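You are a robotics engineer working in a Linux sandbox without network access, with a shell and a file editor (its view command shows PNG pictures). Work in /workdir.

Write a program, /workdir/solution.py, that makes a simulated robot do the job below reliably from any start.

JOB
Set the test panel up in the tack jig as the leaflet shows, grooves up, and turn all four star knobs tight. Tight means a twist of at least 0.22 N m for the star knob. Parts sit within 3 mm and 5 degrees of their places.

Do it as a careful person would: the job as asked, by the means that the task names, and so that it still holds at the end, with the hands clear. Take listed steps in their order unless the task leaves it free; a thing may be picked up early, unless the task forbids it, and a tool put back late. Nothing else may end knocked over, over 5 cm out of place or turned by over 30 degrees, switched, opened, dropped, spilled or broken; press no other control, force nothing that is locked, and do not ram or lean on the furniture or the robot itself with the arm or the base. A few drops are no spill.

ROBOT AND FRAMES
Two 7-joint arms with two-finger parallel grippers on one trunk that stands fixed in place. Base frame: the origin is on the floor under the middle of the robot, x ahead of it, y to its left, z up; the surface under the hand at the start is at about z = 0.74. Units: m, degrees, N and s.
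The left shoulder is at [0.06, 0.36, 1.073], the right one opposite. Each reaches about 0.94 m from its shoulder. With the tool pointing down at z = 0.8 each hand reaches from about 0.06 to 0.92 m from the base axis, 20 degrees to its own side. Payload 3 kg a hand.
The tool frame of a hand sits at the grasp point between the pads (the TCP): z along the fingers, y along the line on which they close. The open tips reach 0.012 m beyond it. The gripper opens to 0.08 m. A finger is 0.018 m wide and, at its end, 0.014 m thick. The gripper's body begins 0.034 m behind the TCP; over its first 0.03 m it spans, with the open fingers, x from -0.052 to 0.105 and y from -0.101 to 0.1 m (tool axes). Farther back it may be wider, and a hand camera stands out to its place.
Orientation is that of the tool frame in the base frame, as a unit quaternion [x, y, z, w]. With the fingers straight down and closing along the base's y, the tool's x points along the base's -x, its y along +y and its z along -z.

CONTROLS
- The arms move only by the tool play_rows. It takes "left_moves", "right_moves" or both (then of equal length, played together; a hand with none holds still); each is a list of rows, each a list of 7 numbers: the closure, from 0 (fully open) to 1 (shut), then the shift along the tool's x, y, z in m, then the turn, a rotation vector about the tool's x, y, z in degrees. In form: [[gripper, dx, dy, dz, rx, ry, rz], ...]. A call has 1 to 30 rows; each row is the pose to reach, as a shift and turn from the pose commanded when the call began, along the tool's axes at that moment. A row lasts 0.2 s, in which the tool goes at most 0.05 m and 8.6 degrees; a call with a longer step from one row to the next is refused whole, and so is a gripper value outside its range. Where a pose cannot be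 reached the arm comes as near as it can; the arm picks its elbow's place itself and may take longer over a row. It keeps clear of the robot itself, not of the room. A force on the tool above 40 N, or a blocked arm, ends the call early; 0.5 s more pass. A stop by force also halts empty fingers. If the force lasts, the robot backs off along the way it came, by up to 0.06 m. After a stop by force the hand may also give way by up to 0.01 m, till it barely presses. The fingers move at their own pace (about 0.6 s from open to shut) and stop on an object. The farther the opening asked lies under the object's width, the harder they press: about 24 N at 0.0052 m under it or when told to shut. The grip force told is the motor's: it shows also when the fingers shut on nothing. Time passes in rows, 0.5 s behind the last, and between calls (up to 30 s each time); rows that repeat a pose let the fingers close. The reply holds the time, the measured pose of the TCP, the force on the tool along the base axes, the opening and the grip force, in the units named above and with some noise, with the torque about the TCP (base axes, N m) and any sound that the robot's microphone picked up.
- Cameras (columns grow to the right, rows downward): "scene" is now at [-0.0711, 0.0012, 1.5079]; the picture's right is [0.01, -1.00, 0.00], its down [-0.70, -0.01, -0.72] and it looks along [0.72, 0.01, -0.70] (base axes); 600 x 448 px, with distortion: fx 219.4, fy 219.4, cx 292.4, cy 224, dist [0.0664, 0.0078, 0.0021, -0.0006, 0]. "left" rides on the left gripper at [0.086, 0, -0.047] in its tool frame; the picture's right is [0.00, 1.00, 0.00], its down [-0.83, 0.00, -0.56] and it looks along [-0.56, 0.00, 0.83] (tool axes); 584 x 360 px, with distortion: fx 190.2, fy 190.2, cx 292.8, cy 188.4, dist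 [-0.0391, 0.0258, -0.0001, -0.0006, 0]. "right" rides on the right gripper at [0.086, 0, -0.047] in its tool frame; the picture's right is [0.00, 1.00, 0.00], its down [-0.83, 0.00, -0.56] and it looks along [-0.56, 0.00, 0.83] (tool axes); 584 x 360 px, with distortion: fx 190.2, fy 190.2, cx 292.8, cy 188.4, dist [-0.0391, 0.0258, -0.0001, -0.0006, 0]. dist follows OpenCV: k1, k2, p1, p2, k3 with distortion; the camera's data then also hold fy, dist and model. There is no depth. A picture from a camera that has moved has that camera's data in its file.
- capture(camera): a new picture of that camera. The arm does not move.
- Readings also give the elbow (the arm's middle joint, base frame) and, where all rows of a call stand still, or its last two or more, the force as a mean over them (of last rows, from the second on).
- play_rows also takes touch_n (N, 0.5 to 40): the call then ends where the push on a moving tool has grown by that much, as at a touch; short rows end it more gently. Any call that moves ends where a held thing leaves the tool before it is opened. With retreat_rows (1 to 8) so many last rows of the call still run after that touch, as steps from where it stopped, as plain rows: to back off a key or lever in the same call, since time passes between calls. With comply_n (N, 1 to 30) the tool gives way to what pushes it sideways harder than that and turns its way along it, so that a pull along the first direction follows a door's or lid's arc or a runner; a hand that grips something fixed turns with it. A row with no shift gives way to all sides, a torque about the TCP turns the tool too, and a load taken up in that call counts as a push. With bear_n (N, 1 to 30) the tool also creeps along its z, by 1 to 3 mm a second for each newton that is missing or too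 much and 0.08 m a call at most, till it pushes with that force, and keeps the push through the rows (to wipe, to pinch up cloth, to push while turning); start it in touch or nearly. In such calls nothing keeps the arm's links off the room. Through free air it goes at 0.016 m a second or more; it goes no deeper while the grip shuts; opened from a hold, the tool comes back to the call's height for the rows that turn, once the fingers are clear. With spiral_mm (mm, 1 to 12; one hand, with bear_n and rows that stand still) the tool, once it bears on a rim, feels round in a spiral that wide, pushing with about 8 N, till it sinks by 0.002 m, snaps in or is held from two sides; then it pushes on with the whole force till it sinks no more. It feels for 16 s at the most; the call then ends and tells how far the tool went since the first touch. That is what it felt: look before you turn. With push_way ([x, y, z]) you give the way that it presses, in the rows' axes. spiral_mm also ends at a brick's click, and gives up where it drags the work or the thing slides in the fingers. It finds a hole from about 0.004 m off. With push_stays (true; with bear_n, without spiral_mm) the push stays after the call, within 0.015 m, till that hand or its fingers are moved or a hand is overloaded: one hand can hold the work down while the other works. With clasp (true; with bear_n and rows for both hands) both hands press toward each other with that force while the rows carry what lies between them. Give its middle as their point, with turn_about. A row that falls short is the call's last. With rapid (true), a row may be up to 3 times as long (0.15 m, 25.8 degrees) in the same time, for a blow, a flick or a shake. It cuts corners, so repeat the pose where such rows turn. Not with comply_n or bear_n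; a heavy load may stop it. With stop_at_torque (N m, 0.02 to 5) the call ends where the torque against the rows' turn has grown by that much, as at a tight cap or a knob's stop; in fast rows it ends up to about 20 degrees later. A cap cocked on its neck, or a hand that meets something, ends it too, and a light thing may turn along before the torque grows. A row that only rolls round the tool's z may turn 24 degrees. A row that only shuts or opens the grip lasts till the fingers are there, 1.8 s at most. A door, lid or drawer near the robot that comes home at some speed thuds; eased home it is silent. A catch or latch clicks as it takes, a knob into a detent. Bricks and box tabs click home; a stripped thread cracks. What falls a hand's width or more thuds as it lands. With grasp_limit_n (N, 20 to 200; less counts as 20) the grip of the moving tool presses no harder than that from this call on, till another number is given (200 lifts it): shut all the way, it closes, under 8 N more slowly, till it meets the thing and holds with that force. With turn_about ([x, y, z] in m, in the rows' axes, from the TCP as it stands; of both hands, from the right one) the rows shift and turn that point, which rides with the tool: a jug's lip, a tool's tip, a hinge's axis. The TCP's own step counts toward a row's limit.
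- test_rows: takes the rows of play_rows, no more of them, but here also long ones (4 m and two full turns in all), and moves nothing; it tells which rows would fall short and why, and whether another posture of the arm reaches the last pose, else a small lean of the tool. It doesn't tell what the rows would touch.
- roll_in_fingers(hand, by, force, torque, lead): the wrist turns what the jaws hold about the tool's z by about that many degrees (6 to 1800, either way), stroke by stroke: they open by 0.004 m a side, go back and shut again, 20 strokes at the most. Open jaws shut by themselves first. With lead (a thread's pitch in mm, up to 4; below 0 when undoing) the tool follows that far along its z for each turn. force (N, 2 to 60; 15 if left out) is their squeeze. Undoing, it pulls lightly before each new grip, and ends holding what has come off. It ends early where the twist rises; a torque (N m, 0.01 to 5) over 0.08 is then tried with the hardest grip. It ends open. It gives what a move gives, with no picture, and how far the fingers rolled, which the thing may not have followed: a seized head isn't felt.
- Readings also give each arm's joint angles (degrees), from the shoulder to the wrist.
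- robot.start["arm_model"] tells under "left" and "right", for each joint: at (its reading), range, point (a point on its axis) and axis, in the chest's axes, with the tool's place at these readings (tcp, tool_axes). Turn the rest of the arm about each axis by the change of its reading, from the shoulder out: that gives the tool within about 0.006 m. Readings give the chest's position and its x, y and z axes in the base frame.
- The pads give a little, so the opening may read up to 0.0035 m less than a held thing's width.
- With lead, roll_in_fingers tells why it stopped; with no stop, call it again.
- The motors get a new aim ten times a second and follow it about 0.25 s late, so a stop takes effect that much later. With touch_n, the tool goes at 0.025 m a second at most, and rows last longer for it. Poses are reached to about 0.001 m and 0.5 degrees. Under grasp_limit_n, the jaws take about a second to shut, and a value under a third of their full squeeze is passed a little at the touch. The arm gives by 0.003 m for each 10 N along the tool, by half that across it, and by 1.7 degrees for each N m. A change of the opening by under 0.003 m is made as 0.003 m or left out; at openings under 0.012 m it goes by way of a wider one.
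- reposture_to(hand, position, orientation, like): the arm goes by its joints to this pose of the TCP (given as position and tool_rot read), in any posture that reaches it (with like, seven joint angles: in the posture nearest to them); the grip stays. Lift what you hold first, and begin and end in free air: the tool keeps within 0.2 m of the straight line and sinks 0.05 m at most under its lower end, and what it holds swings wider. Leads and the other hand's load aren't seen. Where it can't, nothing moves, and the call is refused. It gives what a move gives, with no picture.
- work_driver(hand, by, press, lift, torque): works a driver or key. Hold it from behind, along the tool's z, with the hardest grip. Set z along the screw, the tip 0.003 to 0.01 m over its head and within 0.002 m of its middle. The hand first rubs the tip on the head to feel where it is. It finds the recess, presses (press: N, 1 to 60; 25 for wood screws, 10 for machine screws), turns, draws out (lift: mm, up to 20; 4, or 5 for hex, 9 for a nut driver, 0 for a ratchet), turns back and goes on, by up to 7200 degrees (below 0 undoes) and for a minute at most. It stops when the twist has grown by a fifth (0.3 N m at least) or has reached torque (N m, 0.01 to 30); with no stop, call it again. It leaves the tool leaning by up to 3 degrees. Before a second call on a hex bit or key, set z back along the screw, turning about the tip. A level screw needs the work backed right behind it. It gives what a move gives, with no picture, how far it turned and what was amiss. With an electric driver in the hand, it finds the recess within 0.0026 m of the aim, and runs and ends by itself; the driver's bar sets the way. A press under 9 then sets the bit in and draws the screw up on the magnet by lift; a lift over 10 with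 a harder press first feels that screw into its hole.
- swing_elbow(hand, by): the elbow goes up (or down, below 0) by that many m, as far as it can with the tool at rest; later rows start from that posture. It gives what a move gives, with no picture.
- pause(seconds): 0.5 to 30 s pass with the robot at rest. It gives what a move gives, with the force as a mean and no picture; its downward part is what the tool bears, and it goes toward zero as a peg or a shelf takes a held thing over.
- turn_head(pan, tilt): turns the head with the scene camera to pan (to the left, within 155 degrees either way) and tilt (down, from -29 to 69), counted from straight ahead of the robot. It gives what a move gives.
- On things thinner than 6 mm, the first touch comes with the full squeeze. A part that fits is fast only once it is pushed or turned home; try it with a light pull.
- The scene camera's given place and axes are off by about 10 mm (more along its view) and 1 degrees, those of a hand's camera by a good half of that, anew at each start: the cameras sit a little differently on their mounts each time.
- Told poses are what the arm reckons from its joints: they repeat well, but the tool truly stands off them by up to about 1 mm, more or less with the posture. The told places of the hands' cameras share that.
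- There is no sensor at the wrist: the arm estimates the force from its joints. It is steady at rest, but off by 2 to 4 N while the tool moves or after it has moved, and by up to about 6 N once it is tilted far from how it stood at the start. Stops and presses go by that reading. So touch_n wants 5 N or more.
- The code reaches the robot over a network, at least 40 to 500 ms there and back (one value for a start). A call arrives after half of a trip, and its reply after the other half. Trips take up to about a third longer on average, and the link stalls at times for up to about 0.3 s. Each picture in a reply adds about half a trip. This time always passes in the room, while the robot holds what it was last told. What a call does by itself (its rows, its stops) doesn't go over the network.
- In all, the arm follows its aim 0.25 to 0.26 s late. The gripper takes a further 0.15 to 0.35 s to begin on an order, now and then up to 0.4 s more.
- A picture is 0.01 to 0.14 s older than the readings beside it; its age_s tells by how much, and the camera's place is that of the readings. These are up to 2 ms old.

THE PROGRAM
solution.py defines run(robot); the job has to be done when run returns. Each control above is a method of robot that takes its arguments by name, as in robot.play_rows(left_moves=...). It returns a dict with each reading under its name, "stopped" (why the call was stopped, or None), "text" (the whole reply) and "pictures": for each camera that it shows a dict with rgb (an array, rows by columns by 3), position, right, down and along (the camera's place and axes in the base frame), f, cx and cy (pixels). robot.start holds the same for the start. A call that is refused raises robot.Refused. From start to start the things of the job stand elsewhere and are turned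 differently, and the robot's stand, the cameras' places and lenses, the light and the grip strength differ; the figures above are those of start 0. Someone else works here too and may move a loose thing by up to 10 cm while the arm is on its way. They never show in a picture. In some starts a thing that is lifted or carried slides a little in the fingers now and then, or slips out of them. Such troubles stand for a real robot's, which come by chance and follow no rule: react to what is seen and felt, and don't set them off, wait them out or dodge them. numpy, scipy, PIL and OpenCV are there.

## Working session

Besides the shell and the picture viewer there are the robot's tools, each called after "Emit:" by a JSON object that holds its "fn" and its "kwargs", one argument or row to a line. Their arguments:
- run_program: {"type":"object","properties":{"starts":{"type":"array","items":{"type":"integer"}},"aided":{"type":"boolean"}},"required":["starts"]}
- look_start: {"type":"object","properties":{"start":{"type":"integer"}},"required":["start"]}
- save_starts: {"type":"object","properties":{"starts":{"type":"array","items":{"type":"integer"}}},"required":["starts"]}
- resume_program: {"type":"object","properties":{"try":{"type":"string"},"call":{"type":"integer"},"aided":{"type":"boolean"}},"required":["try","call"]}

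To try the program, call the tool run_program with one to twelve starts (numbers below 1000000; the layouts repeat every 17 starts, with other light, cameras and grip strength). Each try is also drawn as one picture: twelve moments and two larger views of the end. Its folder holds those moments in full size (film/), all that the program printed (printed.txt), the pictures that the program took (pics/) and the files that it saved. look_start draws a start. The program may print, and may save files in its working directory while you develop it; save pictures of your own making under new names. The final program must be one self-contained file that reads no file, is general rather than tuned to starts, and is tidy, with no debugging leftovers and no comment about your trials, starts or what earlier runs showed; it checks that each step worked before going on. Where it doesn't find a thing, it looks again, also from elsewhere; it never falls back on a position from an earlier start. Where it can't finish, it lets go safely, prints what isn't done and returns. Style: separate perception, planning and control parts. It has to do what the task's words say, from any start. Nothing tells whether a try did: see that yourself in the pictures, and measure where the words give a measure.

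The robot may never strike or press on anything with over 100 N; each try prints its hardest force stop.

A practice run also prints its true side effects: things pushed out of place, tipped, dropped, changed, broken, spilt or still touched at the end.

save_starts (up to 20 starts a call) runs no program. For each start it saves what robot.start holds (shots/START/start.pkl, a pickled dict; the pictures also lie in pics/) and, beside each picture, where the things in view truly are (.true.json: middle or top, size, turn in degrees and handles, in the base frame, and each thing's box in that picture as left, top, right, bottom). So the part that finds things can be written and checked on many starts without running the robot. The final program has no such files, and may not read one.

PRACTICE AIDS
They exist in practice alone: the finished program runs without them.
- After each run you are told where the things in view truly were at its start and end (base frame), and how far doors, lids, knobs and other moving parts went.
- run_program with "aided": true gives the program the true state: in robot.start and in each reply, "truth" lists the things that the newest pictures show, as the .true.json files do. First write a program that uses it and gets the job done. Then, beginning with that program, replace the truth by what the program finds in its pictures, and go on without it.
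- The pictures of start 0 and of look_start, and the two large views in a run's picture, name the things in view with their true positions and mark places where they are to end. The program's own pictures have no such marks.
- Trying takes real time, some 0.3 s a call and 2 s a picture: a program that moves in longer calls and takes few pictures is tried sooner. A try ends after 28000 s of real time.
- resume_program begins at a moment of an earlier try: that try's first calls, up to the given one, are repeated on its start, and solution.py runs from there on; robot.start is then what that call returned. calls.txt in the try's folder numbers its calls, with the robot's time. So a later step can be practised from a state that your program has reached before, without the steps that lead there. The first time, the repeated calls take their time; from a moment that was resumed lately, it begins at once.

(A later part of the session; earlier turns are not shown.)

Emit:
{"fn": "run_program", "kwargs": {
  "starts": [132,133,134,135,136,137,138,139,140,141,142,143]
}}

```text
start 132: the program ran to its end; ended at 2051 s after 632 calls; force stops 0; side effects: none; picture: runs/054_start132/film.png
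truly, at the start (base frame, m): stop pin middle [0.762, -0.15, 0.77], turned -84.0 degrees; stop pin middle [0.768, -0.202, 0.77], turned -84.0 degrees; stop pin middle [0.774, -0.254, 0.77], turned -84.0 degrees; stop pin middle [0.779, -0.305, 0.77], turned -84.0 degrees; backing bar middle [0.576, 0.34, 0.747], turned -80.0 degrees; sill plank middle [0.91, 0.35, 0.759], turned -76.0 degrees; clamp bar middle [0.839, -0.258, 0.746], turned -90.0 degrees; backing bar middle [0.632, 0.362, 0.747], turned -83.0 degrees; sill plank middle [0.714, 0.371, 0.759], turned 92.0 degrees; clamp bar middle [0.91, -0.289, 0.746], turned -98.0 degrees; middle plank middle [0.802, 0.318, 0.751], turned -87.0 degrees; run-off tab middle [0.594, -0.106, 0.758], turned -115.0 degrees; run-off tab middle [0.589, -0.21, 0.758], turned -66.0 degrees; run-off tab middle [0.563, -0.307, 0.758], turned -81.0 degrees; run-off tab middle [0.62, -0.413, 0.758], turned -63.0 degrees; star knob middle [0.607, -0.037, 0.753], turned 2.0 degrees
truly, at the end (base frame, m): stop pin middle [0.839, 0.1, 0.768], turned -124.0 degrees; stop pin middle [0.671, 0.0, 0.768], turned 40.0 degrees; stop pin middle [0.671, 0.1, 0.768], turned 40.0 degrees; stop pin middle [0.839, 0.0, 0.768], turned 34.0 degrees; sill plank middle [0.803, 0.05, 0.794], turned -90.0 degrees; clamp bar middle [0.816, 0.051, 0.819], turned 90.0 degrees; sill plank middle [0.707, 0.051, 0.794], turned 90.0 degrees; clamp bar middle [0.694, 0.05, 0.819], turned -90.0 degrees; middle plank middle [0.756, 0.051, 0.786], turned -90.0 degrees; run-off tab middle [0.777, 0.146, 0.778], turned 90.0 degrees; run-off tab middle [0.733, 0.146, 0.778], turned 90.0 degrees; run-off tab middle [0.733, -0.046, 0.778], turned -90.0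 degrees; run-off tab middle [0.777, -0.046, 0.778], turned 90.0 degrees; star knob middle [0.816, 0.15, 0.838], turned -121.0 degrees; star knob middle [0.694, 0.15, 0.838], turned -73.0 degrees; star knob middle [0.694, -0.05, 0.838], turned 0.0 degrees
Setback: the backing bar slipped out of the fingers
The panel is set up and all four knobs are tight.

start 133: the program ran to its end; ended at 2104 s after 644 calls; force stops 0; side effects: none; picture: runs/054_start133/film.png
truly, at the start (base frame, m): stop pin middle [0.777, -0.182, 0.77], turned -94.0 degrees; stop pin middle [0.774, -0.233, 0.77], turned -94.0 degrees; stop pin middle [0.771, -0.285, 0.77], turned -94.0 degrees; stop pin middle [0.767, -0.337, 0.77], turned -94.0 degrees; backing bar middle [0.562, 0.25, 0.747], turned -91.0 degrees; sill plank middle [0.877, 0.336, 0.759], turned -103.0 degrees; clamp bar middle [0.838, -0.254, 0.746], turned -87.0 degrees; backing bar middle [0.638, 0.323, 0.747], turned -98.0 degrees; sill plank middle [0.702, 0.322, 0.759], turned 90.0 degrees; clamp bar middle [0.928, -0.217, 0.746], turned -81.0 degrees; middle plank middle [0.779, 0.346, 0.751], turned -92.0 degrees; run-off tab middle [0.614, -0.168, 0.758], turned -98.0 degrees; run-off tab middle [0.594, -0.241, 0.758], turned -93.0 degrees; run-off tab middle [0.615, -0.301, 0.758], turned -92.0 degrees; run-off tab middle [0.575, -0.373, 0.758], turned -89.0 degrees; star knob middle [0.592, -0.036, 0.753], turned -6.0 degrees
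truly, at the end (base frame, m): stop pin middle [0.839, 0.1, 0.768], turned -113.0 degrees; stop pin middle [0.671, 0.0, 0.768], turned 32.0 degrees; stop pin middle [0.671, 0.1, 0.768], turned 31.0 degrees; stop pin middle [0.839, 0.0, 0.768], turned 33.0 degrees; sill plank middle [0.802, 0.05, 0.794], turned -91.0 degrees; clamp bar middle [0.816, 0.049, 0.819], turned 90.0 degrees; sill plank middle [0.708, 0.049, 0.794], turned 90.0 degrees; clamp bar middle [0.693, 0.05, 0.819], turned -90.0 degrees; middle plank middle [0.755, 0.049, 0.786], turned 90.0 degrees; run-off tab middle [0.777, 0.145, 0.778], turned -90.0 degrees; run-off tab middle [0.733, 0.145, 0.778], turned 89.0 degrees; run-off tab middle [0.733, -0.046, 0.779], turned -90.0 degrees; run-off tab middle [0.777, -0.046, 0.778], turned 90.0 degrees; star knob middle [0.816, 0.15, 0.838], turned -10.0 degrees; star knob middle [0.694, 0.15, 0.838], turned -74.0 degrees; star knob middle [0.694, -0.05, 0.838], turned 0.0 degrees
The panel is set up and all four knobs are tight.

start 134: the program ran to its end; ended at 2066 s after 716 calls; force stops 0; side effects: none; picture: runs/054_start134/film.png
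truly, at the start (base frame, m): stop pin middle [0.761, -0.138, 0.77], turned -97.0 degrees; stop pin middle [0.755, -0.19, 0.77], turned -97.0 degrees; stop pin middle [0.749, -0.241, 0.77], turned -97.0 degrees; stop pin middle [0.743, -0.293, 0.77], turned -97.0 degrees; backing bar middle [0.576, 0.225, 0.747], turned -88.0 degrees; sill plank middle [0.914, 0.375, 0.759], turned -111.0 degrees; clamp bar middle [0.833, -0.249, 0.746], turned -90.0 degrees; backing bar middle [0.636, 0.304, 0.747], turned -96.0 degrees; sill plank middle [0.697, 0.334, 0.759], turned 90.0 degrees; clamp bar middle [0.9, -0.287, 0.746], turned -79.0 degrees; middle plank middle [0.792, 0.352, 0.751], turned -77.0 degrees; run-off tab middle [0.606, -0.06, 0.758], turned -77.0 degrees; run-off tab middle [0.577, -0.184, 0.758], turned -89.0 degrees; run-off tab middle [0.607, -0.265, 0.758], turned -94.0 degrees; run-off tab middle [0.588, -0.334, 0.758], turned -113.0 degrees; star knob middle [0.584, -0.128, 0.753], turned -17.0 degrees
truly, at the end (base frame, m): stop pin middle [0.839, 0.1, 0.768], turned -82.0 degrees; stop pin middle [0.839, 0.0, 0.768], turned 10.0 degrees; stop pin middle [0.671, 0.1, 0.768], turned 26.0 degrees; stop pin middle [0.671, 0.0, 0.768], turned 27.0 degrees; sill plank middle [0.802, 0.049, 0.794], turned -90.0 degrees; clamp bar middle [0.816, 0.049, 0.819], turned 90.0 degrees; sill plank middle [0.708, 0.051, 0.794], turned 90.0 degrees; clamp bar middle [0.694, 0.049, 0.819], turned -90.0 degrees; middle plank middle [0.755, 0.051, 0.786], turned -90.0 degrees; run-off tab middle [0.777, 0.146, 0.778], turned 90.0 degrees; run-off tab middle [0.733, 0.146, 0.778], turned 90.0 degrees; run-off tab middle [0.777, -0.046, 0.778], turned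 90.0 degrees; run-off tab middle [0.733, -0.046, 0.778], turned -90.0 degrees; star knob middle [0.816, 0.15, 0.838], turned -87.0 degrees; star knob middle [0.694, 0.15, 0.838], turned -82.0 degrees; star knob middle [0.694, -0.05, 0.838], turned 1.0 degrees
The panel is set up and all four knobs are tight.

start 135: the program ran to its end; ended at 2986 s after 1046 calls; force stops 0; side effects: none; picture: runs/054_start135/film.png
truly, at the start (base frame, m): stop pin middle [0.746, -0.162, 0.77], turned -83.0 degrees; stop pin middle [0.752, -0.213, 0.77], turned -83.0 degrees; stop pin middle [0.759, -0.265, 0.77], turned -83.0 degrees; stop pin middle [0.765, -0.316, 0.77], turned -83.0 degrees; backing bar middle [0.586, 0.291, 0.747], turned -90.0 degrees; sill plank middle [0.907, 0.369, 0.759], turned -74.0 degrees; clamp bar middle [0.837, -0.276, 0.746], turned -87.0 degrees; backing bar middle [0.627, 0.303, 0.747], turned -92.0 degrees; sill plank middle [0.698, 0.293, 0.759], turned 84.0 degrees; clamp bar middle [0.906, -0.226, 0.746], turned -84.0 degrees; middle plank middle [0.797, 0.347, 0.751], turned -98.0 degrees; run-off tab middle [0.566, -0.101, 0.758], turned -91.0 degrees; run-off tab middle [0.605, -0.158, 0.758], turned -127.0 degrees; run-off tab middle [0.567, -0.242, 0.758], turned -95.0 degrees; run-off tab middle [0.614, -0.355, 0.758], turned -112.0 degrees; star knob middle [0.668, -0.166, 0.753], turned -5.0 degrees
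truly, at the end (base frame, m): stop pin middle [0.671, 0.0, 0.768], turned 37.0 degrees; stop pin middle [0.84, 0.0, 0.768], turned 36.0 degrees; stop pin middle [0.67, 0.1, 0.768], turned 46.0 degrees; sill plank middle [0.802, 0.05, 0.795], turned -90.0 degrees; clamp bar middle [0.816, 0.05, 0.82], turned -90.0 degrees; sill plank middle [0.708, 0.049, 0.794], turned 90.0 degrees; clamp bar middle [0.694, 0.05, 0.819], turned -90.0 degrees; middle plank middle [0.755, 0.049, 0.786], turned -90.0 degrees; run-off tab middle [0.777, 0.146, 0.778], turned 91.0 degrees; run-off tab middle [0.733, -0.046, 0.778], turned 90.0 degrees; run-off tab middle [0.733, 0.146, 0.778], turned 90.0 degrees; run-off tab middle [0.777, -0.046, 0.778], turned 90.0 degrees; star knob middle [0.817, 0.15, 0.838], turned -171.0 degrees; star knob middle [0.694, 0.15, 0.838], turned -80.0 degrees; star knob middle [0.694, -0.05, 0.839], turned -49.0 degrees; star knob middle [0.816, -0.05, 0.84], turned 159.0 degrees
Setback: the star knob has slid down in the fingers
Setback: the far right star knob doesn't come up tight
Setback: the far right star knob doesn't come up tight
Setback: the far right star knob doesn't come up tight
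Setback: the far right star knob doesn't come up tight
Not done: the far right star knob isn't tight; the near right star knob isn't tight

start 136: the program ran to its end; ended at 2123 s after 707 calls; force stops 1, the hardest at 40 N; side effects: none; picture: runs/054_start136/film.png
truly, at the start (base frame, m): stop pin middle [0.743, -0.17, 0.77], turned -82.0 degrees; stop pin middle [0.75, -0.221, 0.77], turned -82.0 degrees; stop pin middle [0.758, -0.273, 0.77], turned -82.0 degrees; stop pin middle [0.765, -0.324, 0.77], turned -82.0 degrees; backing bar middle [0.571, 0.332, 0.747], turned -81.0 degrees; sill plank middle [0.893, 0.319, 0.759], turned -104.0 degrees; clamp bar middle [0.82, -0.27, 0.746], turned -93.0 degrees; backing bar middle [0.618, 0.307, 0.747], turned -91.0 degrees; sill plank middle [0.677, 0.298, 0.759], turned 96.0 degrees; clamp bar middle [0.927, -0.268, 0.746], turned -84.0 degrees; middle plank middle [0.797, 0.366, 0.751], turned -94.0 degrees; run-off tab middle [0.591, -0.084, 0.758], turned -72.0 degrees; run-off tab middle [0.563, -0.179, 0.758], turned -92.0 degrees; run-off tab middle [0.587, -0.27, 0.758], turned -86.0 degrees; run-off tab middle [0.621, -0.331, 0.758], turned -94.0 degrees; star knob middle [0.642, -0.153, 0.753], turned -8.0 degrees
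truly, at the end (base frame, m): stop pin middle [0.839, 0.1, 0.768], turned -41.0 degrees; stop pin middle [0.67, 0.0, 0.768], turned 31.0 degrees; stop pin middle [0.839, 0.0, 0.768], turned 34.0 degrees; stop pin middle [0.67, 0.1, 0.768], turned 53.0 degrees; sill plank middle [0.802, 0.049, 0.794], turned -90.0 degrees; clamp bar middle [0.816, 0.049, 0.819], turned 90.0 degrees; sill plank middle [0.708, 0.049, 0.794], turned 90.0 degrees; clamp bar middle [0.693, 0.05, 0.819], turned -90.0 degrees; middle plank middle [0.755, 0.049, 0.786], turned -90.0 degrees; run-off tab middle [0.777, 0.145, 0.778], turned -90.0 degrees; run-off tab middle [0.733, 0.145, 0.778], turned -90.0 degrees; run-off tab middle [0.777, -0.046, 0.778], turned 90.0 degrees; run-off tab middle [0.733, -0.046, 0.779], turned -90.0 degrees; star knob middle [0.816, 0.15, 0.838], turned -62.0 degrees; star knob middle [0.816, -0.05, 0.838], turned -32.0 degrees; star knob middle [0.694, -0.05, 0.838], turned 0.0 degrees
Setback: the stop pin slipped out of the fingers
Setback: the stop pin slipped out of the fingers
Setback: the grip missed the clamp bar
Setback: the clamp bar isn't where it was
The panel is set up and all four knobs are tight.

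start 137: the program ran to its end; ended at 2376 s after 862 calls; force stops 0; side effects: none; picture: runs/054_start137/film.png
truly, at the start (base frame, m): stop pin middle [0.735, -0.222, 0.77], turned -81.0 degrees; stop pin middle [0.744, -0.273, 0.77], turned -81.0 degrees; stop pin middle [0.752, -0.324, 0.77], turned -81.0 degrees; stop pin middle [0.76, -0.376, 0.77], turned -81.0 degrees; backing bar middle [0.585, 0.33, 0.747], turned -96.0 degrees; sill plank middle [0.907, 0.375, 0.759], turned -103.0 degrees; clamp bar middle [0.832, -0.289, 0.746], turned -92.0 degrees; backing bar middle [0.633, 0.34, 0.747], turned -90.0 degrees; sill plank middle [0.691, 0.313, 0.759], turned 95.0 degrees; clamp bar middle [0.901, -0.299, 0.746], turned -80.0 degrees; middle plank middle [0.768, 0.3, 0.751], turned -88.0 degrees; run-off tab middle [0.605, -0.125, 0.758], turned -100.0 degrees; run-off tab middle [0.573, -0.201, 0.758], turned -106.0 degrees; run-off tab middle [0.623, -0.238, 0.758], turned -77.0 degrees; run-off tab middle [0.595, -0.362, 0.758], turned -97.0 degrees; star knob middle [0.572, -0.071, 0.753], turned 9.0 degrees
truly, at the end (base frame, m): stop pin middle [0.839, 0.1, 0.768], turned -101.0 degrees; stop pin middle [0.67, 0.0, 0.768], turned 49.0 degrees; stop pin middle [0.67, 0.1, 0.768], turned 46.0 degrees; stop pin middle [0.839, 0.0, 0.768], turned 51.0 degrees; sill plank middle [0.802, 0.051, 0.794], turned -90.0 degrees; clamp bar middle [0.817, 0.05, 0.819], turned 90.0 degrees; sill plank middle [0.707, 0.05, 0.794], turned 90.0 degrees; clamp bar middle [0.693, 0.051, 0.819], turned -90.0 degrees; middle plank middle [0.755, 0.05, 0.786], turned 90.0 degrees; run-off tab middle [0.776, 0.146, 0.778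], turned 90.0 degrees; run-off tab middle [0.733, 0.146, 0.778], turned 90.0 degrees; run-off tab middle [0.777, -0.046, 0.778], turned 90.0 degrees; run-off tab middle [0.733, -0.046, 0.778], turned -90.0 degrees; star knob middle [0.816, 0.15, 0.838], turned -32.0 degrees; star knob middle [0.694, 0.15, 0.838], turned -73.0 degrees; star knob middle [0.816, -0.05, 0.838], turned -60.0 degrees
Setback: the stop pin slipped out of the fingers
Setback: the star knob slipped out of the fingers
The panel is set up and all four knobs are tight.

start 138: the program ran to its end; ended at 2078 s after 683 calls; force stops 0; side effects: none; picture: runs/054_start138/film.png
truly, at the start (base frame, m): stop pin middle [0.765, -0.187, 0.77], turned -85.0 degrees; stop pin middle [0.77, -0.239, 0.77], turned -85.0 degrees; stop pin middle [0.774, -0.291, 0.77], turned -85.0 degrees; stop pin middle [0.778, -0.343, 0.77], turned -85.0 degrees; backing bar middle [0.583, 0.382, 0.747], turned -85.0 degrees; sill plank middle [0.931, 0.276, 0.759], turned -90.0 degrees; clamp bar middle [0.833, -0.241, 0.746], turned -91.0 degrees; backing bar middle [0.636, 0.269, 0.747], turned -100.0 degrees; sill plank middle [0.712, 0.32, 0.759], turned 92.0 degrees; clamp bar middle [0.881, -0.284, 0.746], turned -92.0 degrees; middle plank middle [0.82, 0.334, 0.751], turned -114.0 degrees; run-off tab middle [0.594, -0.13, 0.758], turned -102.0 degrees; run-off tab middle [0.575, -0.226, 0.758], turned -82.0 degrees; run-off tab middle [0.605, -0.298, 0.758], turned -101.0 degrees; run-off tab middle [0.735, -0.427, 0.758], turned -99.0 degrees; star knob middle [0.593, -0.054, 0.753], turned -26.0 degrees
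truly, at the end (base frame, m): stop pin middle [0.839, 0.1, 0.768], turned -110.0 degrees; stop pin middle [0.839, 0.0, 0.768], turned 25.0 degrees; stop pin middle [0.67, 0.1, 0.768], turned 43.0 degrees; stop pin middle [0.671, 0.0, 0.768], turned 40.0 degrees; sill plank middle [0.802, 0.051, 0.794], turned -90.0 degrees; clamp bar middle [0.817, 0.051, 0.819], turned 90.0 degrees; sill plank middle [0.707, 0.049, 0.794], turned 90.0 degrees; clamp bar middle [0.694, 0.051, 0.819], turned 90.0 degrees; middle plank middle [0.754, 0.051, 0.786], turned -90.0 degrees; run-off tab middle [0.777, 0.146, 0.779], turned 90.0 degrees; run-off tab middle [0.733, 0.146, 0.778], turned 90.0 degrees; run-off tab middle [0.733, -0.046, 0.778], turned -90.0 degrees; run-off tab middle [0.777, -0.046, 0.778], turned 90.0 degrees; star knob middle [0.816, 0.15, 0.838], turned -133.0 degrees; star knob middle [0.694, 0.15, 0.838], turned -66.0 degrees; star knob middle [0.816, -0.05, 0.838], turned -61.0 degrees
Setback: the backing bar isn't between the pads as it should be
Setback: the clamp bar isn't where it was
The panel is set up and all four knobs are tight.

start 139: the program ran to its end; ended at 2047 s after 647 calls; force stops 0; side effects: none; picture: runs/054_start139/film.png
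truly, at the start (base frame, m): stop pin middle [0.766, -0.166, 0.77], turned -98.0 degrees; stop pin middle [0.758, -0.217, 0.77], turned -98.0 degrees; stop pin middle [0.75, -0.268, 0.77], turned -98.0 degrees; stop pin middle [0.743, -0.32, 0.77], turned -98.0 degrees; backing bar middle [0.578, 0.382, 0.747], turned -91.0 degrees; sill plank middle [0.908, 0.366, 0.759], turned -71.0 degrees; clamp bar middle [0.837, -0.245, 0.746], turned -85.0 degrees; backing bar middle [0.626, 0.324, 0.747], turned -90.0 degrees; sill plank middle [0.684, 0.289, 0.759], turned 92.0 degrees; clamp bar middle [0.906, -0.254, 0.746], turned -81.0 degrees; middle plank middle [0.787, 0.326, 0.751], turned -94.0 degrees; run-off tab middle [0.606, -0.169, 0.758], turned -94.0 degrees; run-off tab middle [0.617, -0.237, 0.758], turned -105.0 degrees; run-off tab middle [0.605, -0.308, 0.758], turned -66.0 degrees; run-off tab middle [0.713, -0.413, 0.758], turned -66.0 degrees; star knob middle [0.661, -0.158, 0.753], turned 6.0 degrees
truly, at the end (base frame, m): stop pin middle [0.839, 0.1, 0.768], turned -131.0 degrees; stop pin middle [0.67, 0.1, 0.768], turned 21.0 degrees; stop pin middle [0.839, 0.0, 0.768], turned 23.0 degrees; stop pin middle [0.67, 0.0, 0.768], turned 32.0 degrees; sill plank middle [0.801, 0.051, 0.794], turned -90.0 degrees; clamp bar middle [0.816, 0.051, 0.819], turned -90.0 degrees; sill plank middle [0.707, 0.049, 0.794], turned 90.0 degrees; clamp bar middle [0.693, 0.05, 0.819], turned -90.0 degrees; middle plank middle [0.754, 0.049, 0.786], turned -90.0 degrees; run-off tab middle [0.777, 0.146, 0.778], turned -90.0 degrees; run-off tab middle [0.733, 0.146, 0.778], turned 90.0 degrees; run-off tab middle [0.733, -0.046, 0.779], turned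 -90.0 degrees; run-off tab middle [0.777, -0.046, 0.778], turned 90.0 degrees; star knob middle [0.816, 0.15, 0.838], turned -72.0 degrees; star knob middle [0.816, -0.05, 0.838], turned -59.0 degrees; star knob middle [0.694, -0.05, 0.838], turned 0.0 degrees
The panel is set up and all four knobs are tight.

start 140: the program ran to its end; ended at 2178 s after 651 calls; force stops 0; side effects: none; picture: runs/054_start140/film.png
truly, at the start (base frame, m): stop pin middle [0.746, -0.221, 0.77], turned -79.0 degrees; stop pin middle [0.756, -0.272, 0.77], turned -79.0 degrees; stop pin middle [0.766, -0.323, 0.77], turned -79.0 degrees; stop pin middle [0.776, -0.374, 0.77], turned -79.0 degrees; backing bar middle [0.588, 0.227, 0.747], turned -81.0 degrees; sill plank middle [0.91, 0.359, 0.759], turned -65.0 degrees; clamp bar middle [0.833, -0.274, 0.746], turned -87.0 degrees; backing bar middle [0.639, 0.363, 0.747], turned -91.0 degrees; sill plank middle [0.702, 0.331, 0.759], turned 99.0 degrees; clamp bar middle [0.884, -0.275, 0.746], turned -89.0 degrees; middle plank middle [0.789, 0.38, 0.751], turned -87.0 degrees; run-off tab middle [0.577, -0.099, 0.758], turned -124.0 degrees; run-off tab middle [0.569, -0.157, 0.758], turned -99.0 degrees; run-off tab middle [0.578, -0.222, 0.758], turned -78.0 degrees; run-off tab middle [0.583, -0.33, 0.758], turned -68.0 degrees; star knob middle [0.69, -0.138, 0.753], turned -16.0 degrees
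truly, at the end (base frame, m): stop pin middle [0.839, 0.1, 0.768], turned -105.0 degrees; stop pin middle [0.67, 0.0, 0.768], turned 39.0 degrees; stop pin middle [0.671, 0.1, 0.768], turned 44.0 degrees; stop pin middle [0.839, 0.0, 0.768], turned 45.0 degrees; sill plank middle [0.803, 0.05, 0.794], turned -90.0 degrees; clamp bar middle [0.816, 0.049, 0.819], turned 90.0 degrees; sill plank middle [0.707, 0.05, 0.794], turned 90.0 degrees; clamp bar middle [0.693, 0.049, 0.819], turned 90.0 degrees; middle plank middle [0.755, 0.051, 0.786], turned -90.0 degrees; run-off tab middle [0.733, 0.146, 0.778], turned -90.0 degrees; run-off tab middle [0.733, -0.046, 0.778], turned -90.0 degrees; run-off tab middle [0.777, 0.146, 0.778], turned -90.0 degrees; run-off tab middle [0.777, -0.046, 0.778], turned 90.0 degrees; star knob middle [0.816, 0.15, 0.838], turned 163.0 degrees; star knob middle [0.694, 0.15, 0.838], turned -73.0 degrees; star knob middle [0.816, -0.05, 0.838], turned 1.0 degrees
The panel is set up and all four knobs are tight.

start 141: the program ran to its end; ended at 2458 s after 803 calls; force stops 0; side effects: none; picture: runs/054_start141/film.png
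truly, at the start (base frame, m): stop pin middle [0.763, -0.164, 0.77], turned -97.0 degrees; stop pin middle [0.756, -0.216, 0.77], turned -97.0 degrees; stop pin middle [0.75, -0.267, 0.77], turned -97.0 degrees; stop pin middle [0.743, -0.319, 0.77], turned -97.0 degrees; backing bar middle [0.574, 0.374, 0.747], turned -80.0 degrees; sill plank middle [0.883, 0.335, 0.759], turned -81.0 degrees; clamp bar middle [0.841, -0.236, 0.746], turned -87.0 degrees; backing bar middle [0.64, 0.369, 0.747], turned -96.0 degrees; sill plank middle [0.703, 0.34, 0.759], turned 91.0 degrees; clamp bar middle [0.913, -0.196, 0.746], turned -101.0 degrees; middle plank middle [0.783, 0.291, 0.751], turned -97.0 degrees; run-off tab middle [0.614, -0.168, 0.758], turned -74.0 degrees; run-off tab middle [0.62, -0.233, 0.758], turned -101.0 degrees; run-off tab middle [0.622, -0.285, 0.758], turned -101.0 degrees; run-off tab middle [0.692, -0.424, 0.758], turned -60.0 degrees; star knob middle [0.595, -0.108, 0.753], turned 19.0 degrees
truly, at the end (base frame, m): stop pin middle [0.84, 0.1, 0.768], turned -120.0 degrees; stop pin middle [0.839, 0.0, 0.768], turned 17.0 degrees; stop pin middle [0.671, 0.1, 0.768], turned 28.0 degrees; stop pin middle [0.671, 0.0, 0.768], turned 26.0 degrees; sill plank middle [0.802, 0.05, 0.794], turned -90.0 degrees; clamp bar middle [0.816, 0.05, 0.819], turned 90.0 degrees; sill plank middle [0.707, 0.05, 0.794], turned 90.0 degrees; clamp bar middle [0.693, 0.049, 0.819], turned 90.0 degrees; middle plank middle [0.754, 0.05, 0.786], turned 90.0 degrees; run-off tab middle [0.777, 0.146, 0.778], turned -90.0 degrees; run-off tab middle [0.733, 0.146, 0.778], turned 90.0 degrees; run-off tab middle [0.733, -0.046, 0.778], turned -90.0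 degrees; run-off tab middle [0.777, -0.046, 0.778], turned 90.0 degrees; star knob middle [0.816, 0.15, 0.838], turned 12.0 degrees; star knob middle [0.817, -0.05, 0.838], turned -42.0 degrees; star knob middle [0.694, -0.05, 0.838], turned 0.0 degrees
Setback: the backing bar slipped out of the fingers
Setback: the clamp bar slipped out of the fingers
Setback: the far right star knob doesn't come up tight
The panel is set up and all four knobs are tight.

start 142: the program ran to its end; ended at 2194 s after 693 calls; force stops 0; side effects: none; picture: runs/054_start142/film.png
truly, at the start (base frame, m): stop pin middle [0.73, -0.201, 0.77], turned -89.0 degrees; stop pin middle [0.731, -0.253, 0.77], turned -89.0 degrees; stop pin middle [0.732, -0.305, 0.77], turned -89.0 degrees; stop pin middle [0.732, -0.357, 0.77], turned -89.0 degrees; backing bar middle [0.578, 0.357, 0.747], turned -99.0 degrees; sill plank middle [0.894, 0.337, 0.759], turned -87.0 degrees; clamp bar middle [0.813, -0.282, 0.746], turned -86.0 degrees; backing bar middle [0.643, 0.375, 0.747], turned -95.0 degrees; sill plank middle [0.7, 0.336, 0.759], turned 89.0 degrees; clamp bar middle [0.917, -0.218, 0.746], turned -76.0 degrees; middle plank middle [0.801, 0.37, 0.751], turned -105.0 degrees; run-off tab middle [0.575, -0.058, 0.758], turned -93.0 degrees; run-off tab middle [0.736, -0.144, 0.758], turned -86.0 degrees; run-off tab middle [0.591, -0.203, 0.758], turned -97.0 degrees; run-off tab middle [0.578, -0.382, 0.758], turned -103.0 degrees; star knob middle [0.593, -0.114, 0.753], turned -5.0 degrees
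truly, at the end (base frame, m): stop pin middle [0.839, 0.1, 0.768], turned -98.0 degrees; stop pin middle [0.839, 0.0, 0.768], turned 32.0 degrees; stop pin middle [0.67, 0.0, 0.768], turned 34.0 degrees; stop pin middle [0.67, 0.1, 0.768], turned 44.0 degrees; sill plank middle [0.802, 0.049, 0.794], turned -90.0 degrees; clamp bar middle [0.816, 0.051, 0.819], turned -90.0 degrees; sill plank middle [0.707, 0.05, 0.794], turned 90.0 degrees; clamp bar middle [0.694, 0.05, 0.819], turned -90.0 degrees; middle plank middle [0.755, 0.05, 0.786], turned -90.0 degrees; run-off tab middle [0.733, 0.146, 0.778], turned -90.0 degrees; run-off tab middle [0.733, -0.045, 0.778], turned -90.0 degrees; run-off tab middle [0.777, 0.146, 0.778], turned -90.0 degrees; run-off tab middle [0.777, -0.046, 0.778], turned 90.0 degrees; star knob middle [0.816, 0.15, 0.838], turned -11.0 degrees; star knob middle [0.694, -0.05, 0.838], turned 60.0 degrees; star knob middle [0.694, 0.15, 0.838], turned -96.0 degrees
Setback: the grip missed the star knob
The panel is set up and all four knobs are tight.

start 143: the program ran to its end; ended at 2192 s after 710 calls; force stops 0; side effects: none; picture: runs/054_start143/film.png
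truly, at the start (base frame, m): stop pin middle [0.743, -0.161, 0.77], turned -85.0 degrees; stop pin middle [0.748, -0.213, 0.77], turned -85.0 degrees; stop pin middle [0.753, -0.265, 0.77], turned -85.0 degrees; stop pin middle [0.758, -0.317, 0.77], turned -85.0 degrees; backing bar middle [0.586, 0.31, 0.747], turned -96.0 degrees; sill plank middle [0.921, 0.27, 0.759], turned -86.0 degrees; clamp bar middle [0.829, -0.267, 0.746], turned -91.0 degrees; backing bar middle [0.642, 0.316, 0.747], turned -95.0 degrees; sill plank middle [0.711, 0.339, 0.759], turned 86.0 degrees; clamp bar middle [0.89, -0.145, 0.746], turned -95.0 degrees; middle plank middle [0.806, 0.362, 0.751], turned -99.0 degrees; run-off tab middle [0.576, -0.145, 0.758], turned -114.0 degrees; run-off tab middle [0.624, -0.218, 0.758], turned -95.0 degrees; run-off tab middle [0.577, -0.278, 0.758], turned -55.0 degrees; run-off tab middle [0.583, -0.375, 0.758], turned -87.0 degrees; star knob middle [0.594, -0.047, 0.753], turned -28.0 degrees
truly, at the end (base frame, m): stop pin middle [0.839, 0.1, 0.768], turned -58.0 degrees; stop pin middle [0.67, 0.0, 0.768], turned -154.0 degrees; stop pin middle [0.67, 0.1, 0.768], turned 46.0 degrees; stop pin middle [0.84, 0.0, 0.768], turned 34.0 degrees; sill plank middle [0.803, 0.051, 0.794], turned -89.0 degrees; clamp bar middle [0.816, 0.049, 0.819], turned 90.0 degrees; sill plank middle [0.709, 0.049, 0.794], turned 91.0 degrees; clamp bar middle [0.693, 0.05, 0.819], turned -90.0 degrees; middle plank middle [0.756, 0.05, 0.786], turned -89.0 degrees; run-off tab middle [0.777, 0.146, 0.778], turned 90.0 degrees; run-off tab middle [0.733, 0.146, 0.778], turned 90.0 degrees; run-off tab middle [0.777, -0.045, 0.778], turned 90.0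 degrees; run-off tab middle [0.733, -0.046, 0.778], turned -90.0 degrees; star knob middle [0.816, 0.15, 0.838], turned -134.0 degrees; star knob middle [0.694, 0.15, 0.838], turned -74.0 degrees; star knob middle [0.694, -0.05, 0.838], turned 0.0 degrees
Setback: the near right stop pin doesn't go in
Setback: the clamp bar isn't between the pads as it should be
The panel is set up and all four knobs are tight.
```

```bash
cd /workdir; cmp solution.py dev/old/final_cand2.py && echo same; ls runs | tail -14; cat runs/054_start135/printed.txt
```

```text
same
053_start130
053_start131
054_start132
054_start133
054_start134
054_start135
054_start136
054_start137
054_start138
054_start139
054_start140
054_start141
054_start142
054_start143
Setback: the star knob has slid down in the fingers
Setback: the far right star knob doesn't come up tight
Setback: the far right star knob doesn't come up tight
Setback: the far right star knob doesn't come up tight
Setback: the far right star knob doesn't come up tight
Not done: the far right star knob isn't tight; the near right star knob isn't tight
```

```bash
cd /workdir; grep -n "def tighten" -A75 solution.py; grep -n "def start_thread" -A60 solution.py
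```

```text
2727:    def tighten(self, slot):
2728-        """Turn a knob that is on its stud till it bears the proof twist; tells whether it did so from the first."""
2729-        bench, knob = self.bench, self.bench.fitted[slot]
2730-        side, stand = bench.knob_stand(slot)
2731-        if stand is None:
2732-            raise Setback(f"no hand gets at {slot}")
2733-        arm, jig = self.crew.use(side), self.scout.jig_for[side]
2734-        tool, axis = jig @ bench.jig.pose.inv() @ stand.tool, jig(slot.place.p)
2735-        for attempt in range(5):
2736-            arm.intend_opening(stand.opening)
2737-            view = self.crew.picture_from(arm, tool.raised(0.04))
2738-            seen = best_fit((KNOB,), jig @ slot.place, [view], bench.bodies(knob))
2739-            on_lobes = tool.turned(UP, wrap(seen.pose.yaw - stand.part.yaw, 60), axis)
2740-            reached = arm.move(on_lobes, step=0.01, rest=2, touch_n=15)
2741-            twist = self.twist(arm, axis) if reached else 0.0
2742-            there, arm.aim = arm.opening > 0.025, arm.pose
2743-            arm.set_opening(stand.opening)
2744-            if reached and there and twist < PROOF_TWIST:
2745-                self.spin(arm, 1080)
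2746-            arm.let_go(stand.opening)
2747-            if not there:
2748-                bench.doubt(knob)
2749-                raise Setback(f"{slot} isn't on its stud")
2750-            if twist >= PROOF_TWIST:
2751-                knob.pose = bench.jig.pose @ slot.place
2752-                return attempt == 0
2753-        raise Setback(f"{slot} doesn't come up tight")
2754-
2755-
2756-# ======================================================================
2757-# Control: the job
2758-# ======================================================================
2759-
2760-MOVES_PER_SLOT = 16
2761-
2762-
2763-class Job:
2764-    """Works through the leaflet, planning each move from what the bench holds at that moment."""
2765-
2766-    def __init__(self, robot):
2767-        self.crew = Crew(robot)
2768-        self.scout = Scout(self.crew)
2769-        self.tight = set()
2770-
2771-    def do(self):
2772-        self.scout.get_bearings()
2773-        self.finish()
2774-
2775-    def finish(self):
2776-        """Fill the slots, tighten the knobs and look the whole over, as often as that finds something amiss."""
2777-        bench, handler = self.scout.bench, Handler(self.crew, self.scout)
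2778-        for _ in range(4):
2779-            self.fill_slots(bench, handler)
2780-            try:
2781-                self.tighten_knobs(bench, handler)
2782-            except Setback as setback:
2783-                print(f"Setback: {setback}")
2784-                continue
2785-            for end in SIGNS:
2786-                self.scout.inspect((0, end * 0.07, 0))
2787-            if not bench.open_slots():
2788-                return
2789-
2790-    def fill_slots(self, bench, handler):
2791-        tries = Counter()
2792-        self.scout.search()
2793-        while bench.open_slots():
2794-            slot = bench.open_slots()[0]
2795-            tries[slot] += 1
2796-            if tries[slot] > MOVES_PER_SLOT:
2797-                raise Setback(f"{slot} couldn't be fitted")
2798-            move = bench.next_move(slot)
2799-            try:
2800-                if move:
2801-                    handler.carry_out(move)
2802-                else:
--
2818:    def tighten_knobs(self, bench, handler):
2819-        """Go round the knobs till all are found tight, as turning one may ease its fellow."""
2820-        slots = [slot for slot in bench.slots if slot.kind is KNOB]
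2821-        for _ in range(4):
2822-            for slot in slots:
2823-                if slot not in self.tight:
2824-                    if not handler.tighten(slot):
2825-                        self.tight -= {other for other in slots if other.place.p[0] == slot.place.p[0]}
2826-                    self.tight.add(slot)
2827-            slots.reverse()
2828-
2829-    def left_undone(self):
2830-        bench = self.scout.bench
2831-        slots = bench.slots if bench else leaflet()
2832-        return ([f"{slot} isn't fitted" for slot in slots if not bench or slot not in bench.fitted]
2833-                + [f"{slot} isn't tight" for slot in slots if slot.kind is KNOB and slot not in self.tight])
2834-
2835-
2836-def run(robot):
2837-    job = Job(robot)
2838-    try:
2839-        job.do()
2840-    except Exception as error:
2841-        print(f"Giving up: {error}")
2842-    job.crew.stand_down()
2843-    undone = job.left_undone()
2844-    print("Not done: " + "; ".join(undone) if undone else "The panel is set up and all four knobs are tight.")
2691:    def start_thread(self, arm):
2692-        """Turn the knob on its stud's tip under a light push, try it with a pull, and screw it most of the way down."""
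2693-        start, hub = arm.pose, arm.load.pose.p
2694-        turns = [start.turned(start.R[:, 2], angle, hub) for angle in range(0, 49, 4)]
2695-        arm.press([pose.raised(-0.002) for pose in turns[:1] * 3 + turns + turns[-1:]], 7)
2696-        low = arm.aim
2697-        arm.move(low.raised(0.009), step=0.002, touch_n=15, free=False)
2698-        if arm.pose.p[2] - low.p[2] > 0.003:
2699-            raise Setback("the star knob's thread didn't take")
2700-        arm.load = None
2701-        arm.set_opening(0.046)
2702-        arm.settle(Pose(start.p, turns[-1].R))
2703-        self.spin(arm, 1800)
2704-
2705-    def spin(self, arm, degrees):
2706-        """Screw the knob between the fingers down by so many degrees, or till it comes up tight."""
2707-        start, rolled = arm.pose, 0.0
2708-        for _ in range(6):
2709-            rolled += arm.roll(degrees - rolled, torque=0.35, lead=PITCH / MM)
2710-            if "nothing" in arm.stopped:
2711-                return
2712-            tight = "torque asked" in arm.stopped
2713-            arm.move(Pose(start.p - UP * PITCH * rolled / 360, arm.aim.R))
2714-            if tight or degrees - rolled < 20:
2715-                return
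2716-
2717-    def twist(self, arm, axis):
2718-        """Shut the fingers on the knob, turn it a little further about its stud and give the twist that it bears."""
2719-        idle = arm.torque[2]
2720-        arm.set_opening(0.0)
2721-        for _ in range(16):
2722-            arm.play([arm.aim.turned(UP, -0.8, axis)] * 2, free=False)
2723-            if arm.torque[2] - idle > PROOF_TWIST:
2724-                break
2725-        return arm.torque[2] - idle
2726-
2727-    def tighten(self, slot):
2728-        """Turn a knob that is on its stud till it bears the proof twist; tells whether it did so from the first."""
2729-        bench, knob = self.bench, self.bench.fitted[slot]
2730-        side, stand = bench.knob_stand(slot)
2731-        if stand is None:
2732-            raise Setback(f"no hand gets at {slot}")
2733-        arm, jig = self.crew.use(side), self.scout.jig_for[side]
2734-        tool, axis = jig @ bench.jig.pose.inv() @ stand.tool, jig(slot.place.p)
2735-        for attempt in range(5):
2736-            arm.intend_opening(stand.opening)
2737-            view = self.crew.picture_from(arm, tool.raised(0.04))
2738-            seen = best_fit((KNOB,), jig @ slot.place, [view], bench.bodies(knob))
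2739-            on_lobes = tool.turned(UP, wrap(seen.pose.yaw - stand.part.yaw, 60), axis)
2740-            reached = arm.move(on_lobes, step=0.01, rest=2, touch_n=15)
2741-            twist = self.twist(arm, axis) if reached else 0.0
2742-            there, arm.aim = arm.opening > 0.025, arm.pose
2743-            arm.set_opening(stand.opening)
2744-            if reached and there and twist < PROOF_TWIST:
2745-                self.spin(arm, 1080)
2746-            arm.let_go(stand.opening)
2747-            if not there:
2748-                bench.doubt(knob)
2749-                raise Setback(f"{slot} isn't on its stud")
2750-            if twist >= PROOF_TWIST:
2751-                knob.pose = bench.jig.pose @ slot.place
```

```bash
cd /workdir; wc -l runs/054_start135/calls.txt; cut -c1-260 runs/054_start135/calls.txt | tail -220 | head -120; ls runs/054_start135; ls runs/054_start135/pics | tail -30
```

```text
1046 runs/054_start135/calls.txt
827 2534.6 s play_rows
828 2535.9 s play_rows
829 2537.3 s play_rows
830 2538.7 s play_rows
831 2540.0 s play_rows
832 2541.4 s play_rows
833 2542.8 s play_rows
834 2544.2 s play_rows
835 2545.5 s play_rows
836 2546.9 s play_rows
837 2548.2 s play_rows
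838 2549.6 s play_rows
839 2550.9 s play_rows
840 2552.3 s play_rows
841 2555.0 s play_rows
842 2568.1 s roll_in_fingers
843 2569.4 s play_rows
844 2570.7 s play_rows
845 2573.0 s play_rows
846 2575.8 s play_rows
847 2576.2 s capture
848 2579.6 s play_rows
849 2581.8 s play_rows
850 2583.1 s play_rows
851 2584.4 s play_rows
852 2585.8 s play_rows
853 2587.1 s play_rows
854 2588.4 s play_rows
855 2589.8 s play_rows
856 2591.1 s play_rows
857 2592.5 s play_rows
858 2593.9 s play_rows
859 2595.2 s play_rows
860 2596.6 s play_rows
861 2597.9 s play_rows
862 2599.3 s play_rows
863 2600.6 s play_rows
864 2601.9 s play_rows
865 2603.2 s play_rows
866 2605.0 s play_rows
867 2618.4 s roll_in_fingers
868 2619.8 s play_rows
869 2621.2 s play_rows
870 2623.8 s play_rows
871 2626.9 s play_rows
872 2627.3 s capture
873 2630.7 s play_rows
874 2633.0 s play_rows
875 2634.3 s play_rows
876 2635.7 s play_rows
877 2637.0 s play_rows
878 2638.3 s play_rows
879 2639.8 s play_rows
880 2641.1 s play_rows
881 2642.4 s play_rows
882 2644.0 s play_rows
883 2645.3 s play_rows
884 2646.8 s play_rows
885 2648.1 s play_rows
886 2649.4 s play_rows
887 2650.8 s play_rows
888 2652.1 s play_rows
889 2653.4 s play_rows
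890 2654.8 s play_rows
891 2656.5 s play_rows
892 2669.9 s roll_in_fingers
893 2671.3 s play_rows
894 2672.7 s play_rows
895 2675.2 s play_rows
896 2677.8 s play_rows
897 2678.1 s capture
898 2681.5 s play_rows
899 2683.8 s play_rows
900 2685.1 s play_rows
901 2686.6 s play_rows
902 2687.9 s play_rows
903 2689.3 s play_rows
904 2690.7 s play_rows
905 2692.0 s play_rows
906 2693.3 s play_rows
907 2694.8 s play_rows
908 2696.1 s play_rows
909 2697.4 s play_rows
910 2698.8 s play_rows
911 2700.2 s play_rows
912 2701.6 s play_rows
913 2703.0 s play_rows
914 2704.4 s play_rows
915 2705.7 s play_rows
916 2707.2 s play_rows
917 2720.6 s roll_in_fingers
918 2722.0 s play_rows
919 2723.3 s play_rows
920 2725.9 s play_rows
921 2727.9 s play_rows
922 2728.3 s capture
923 2731.8 s play_rows
924 2734.1 s play_rows
925 2735.4 s play_rows
926 2736.7 s play_rows
927 2738.0 s play_rows
928 2739.4 s play_rows
929 2740.7 s play_rows
930 2742.1 s play_rows
931 2743.5 s play_rows
932 2744.8 s play_rows
933 2746.2 s play_rows
934 2747.5 s play_rows
935 2748.8 s play_rows
936 2750.2 s play_rows
937 2751.6 s play_rows
938 2753.1 s play_rows
939 2754.4 s play_rows
940 2755.7 s play_rows
941 2757.5 s play_rows
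942 2770.6 s roll_in_fingers
943 2772.0 s play_rows
944 2773.3 s play_rows
945 2775.7 s play_rows
946 2778.7 s play_rows
calls.txt
film
film.png
pics
printed.txt
solution.py
636_right.json
636_right.png
662_right.json
662_right.png
687_right.json
687_right.png
713_right.json
713_right.png
738_right.json
738_right.png
763_right.json
763_right.png
789_right.json
789_right.png
814_right.json
814_right.png
840_right.json
840_right.png
865_right.json
865_right.png
890_right.json
890_right.png
916_right.json
916_right.png
941_right.json
941_right.png
967_right.json
967_right.png
992_right.json
992_right.png
```

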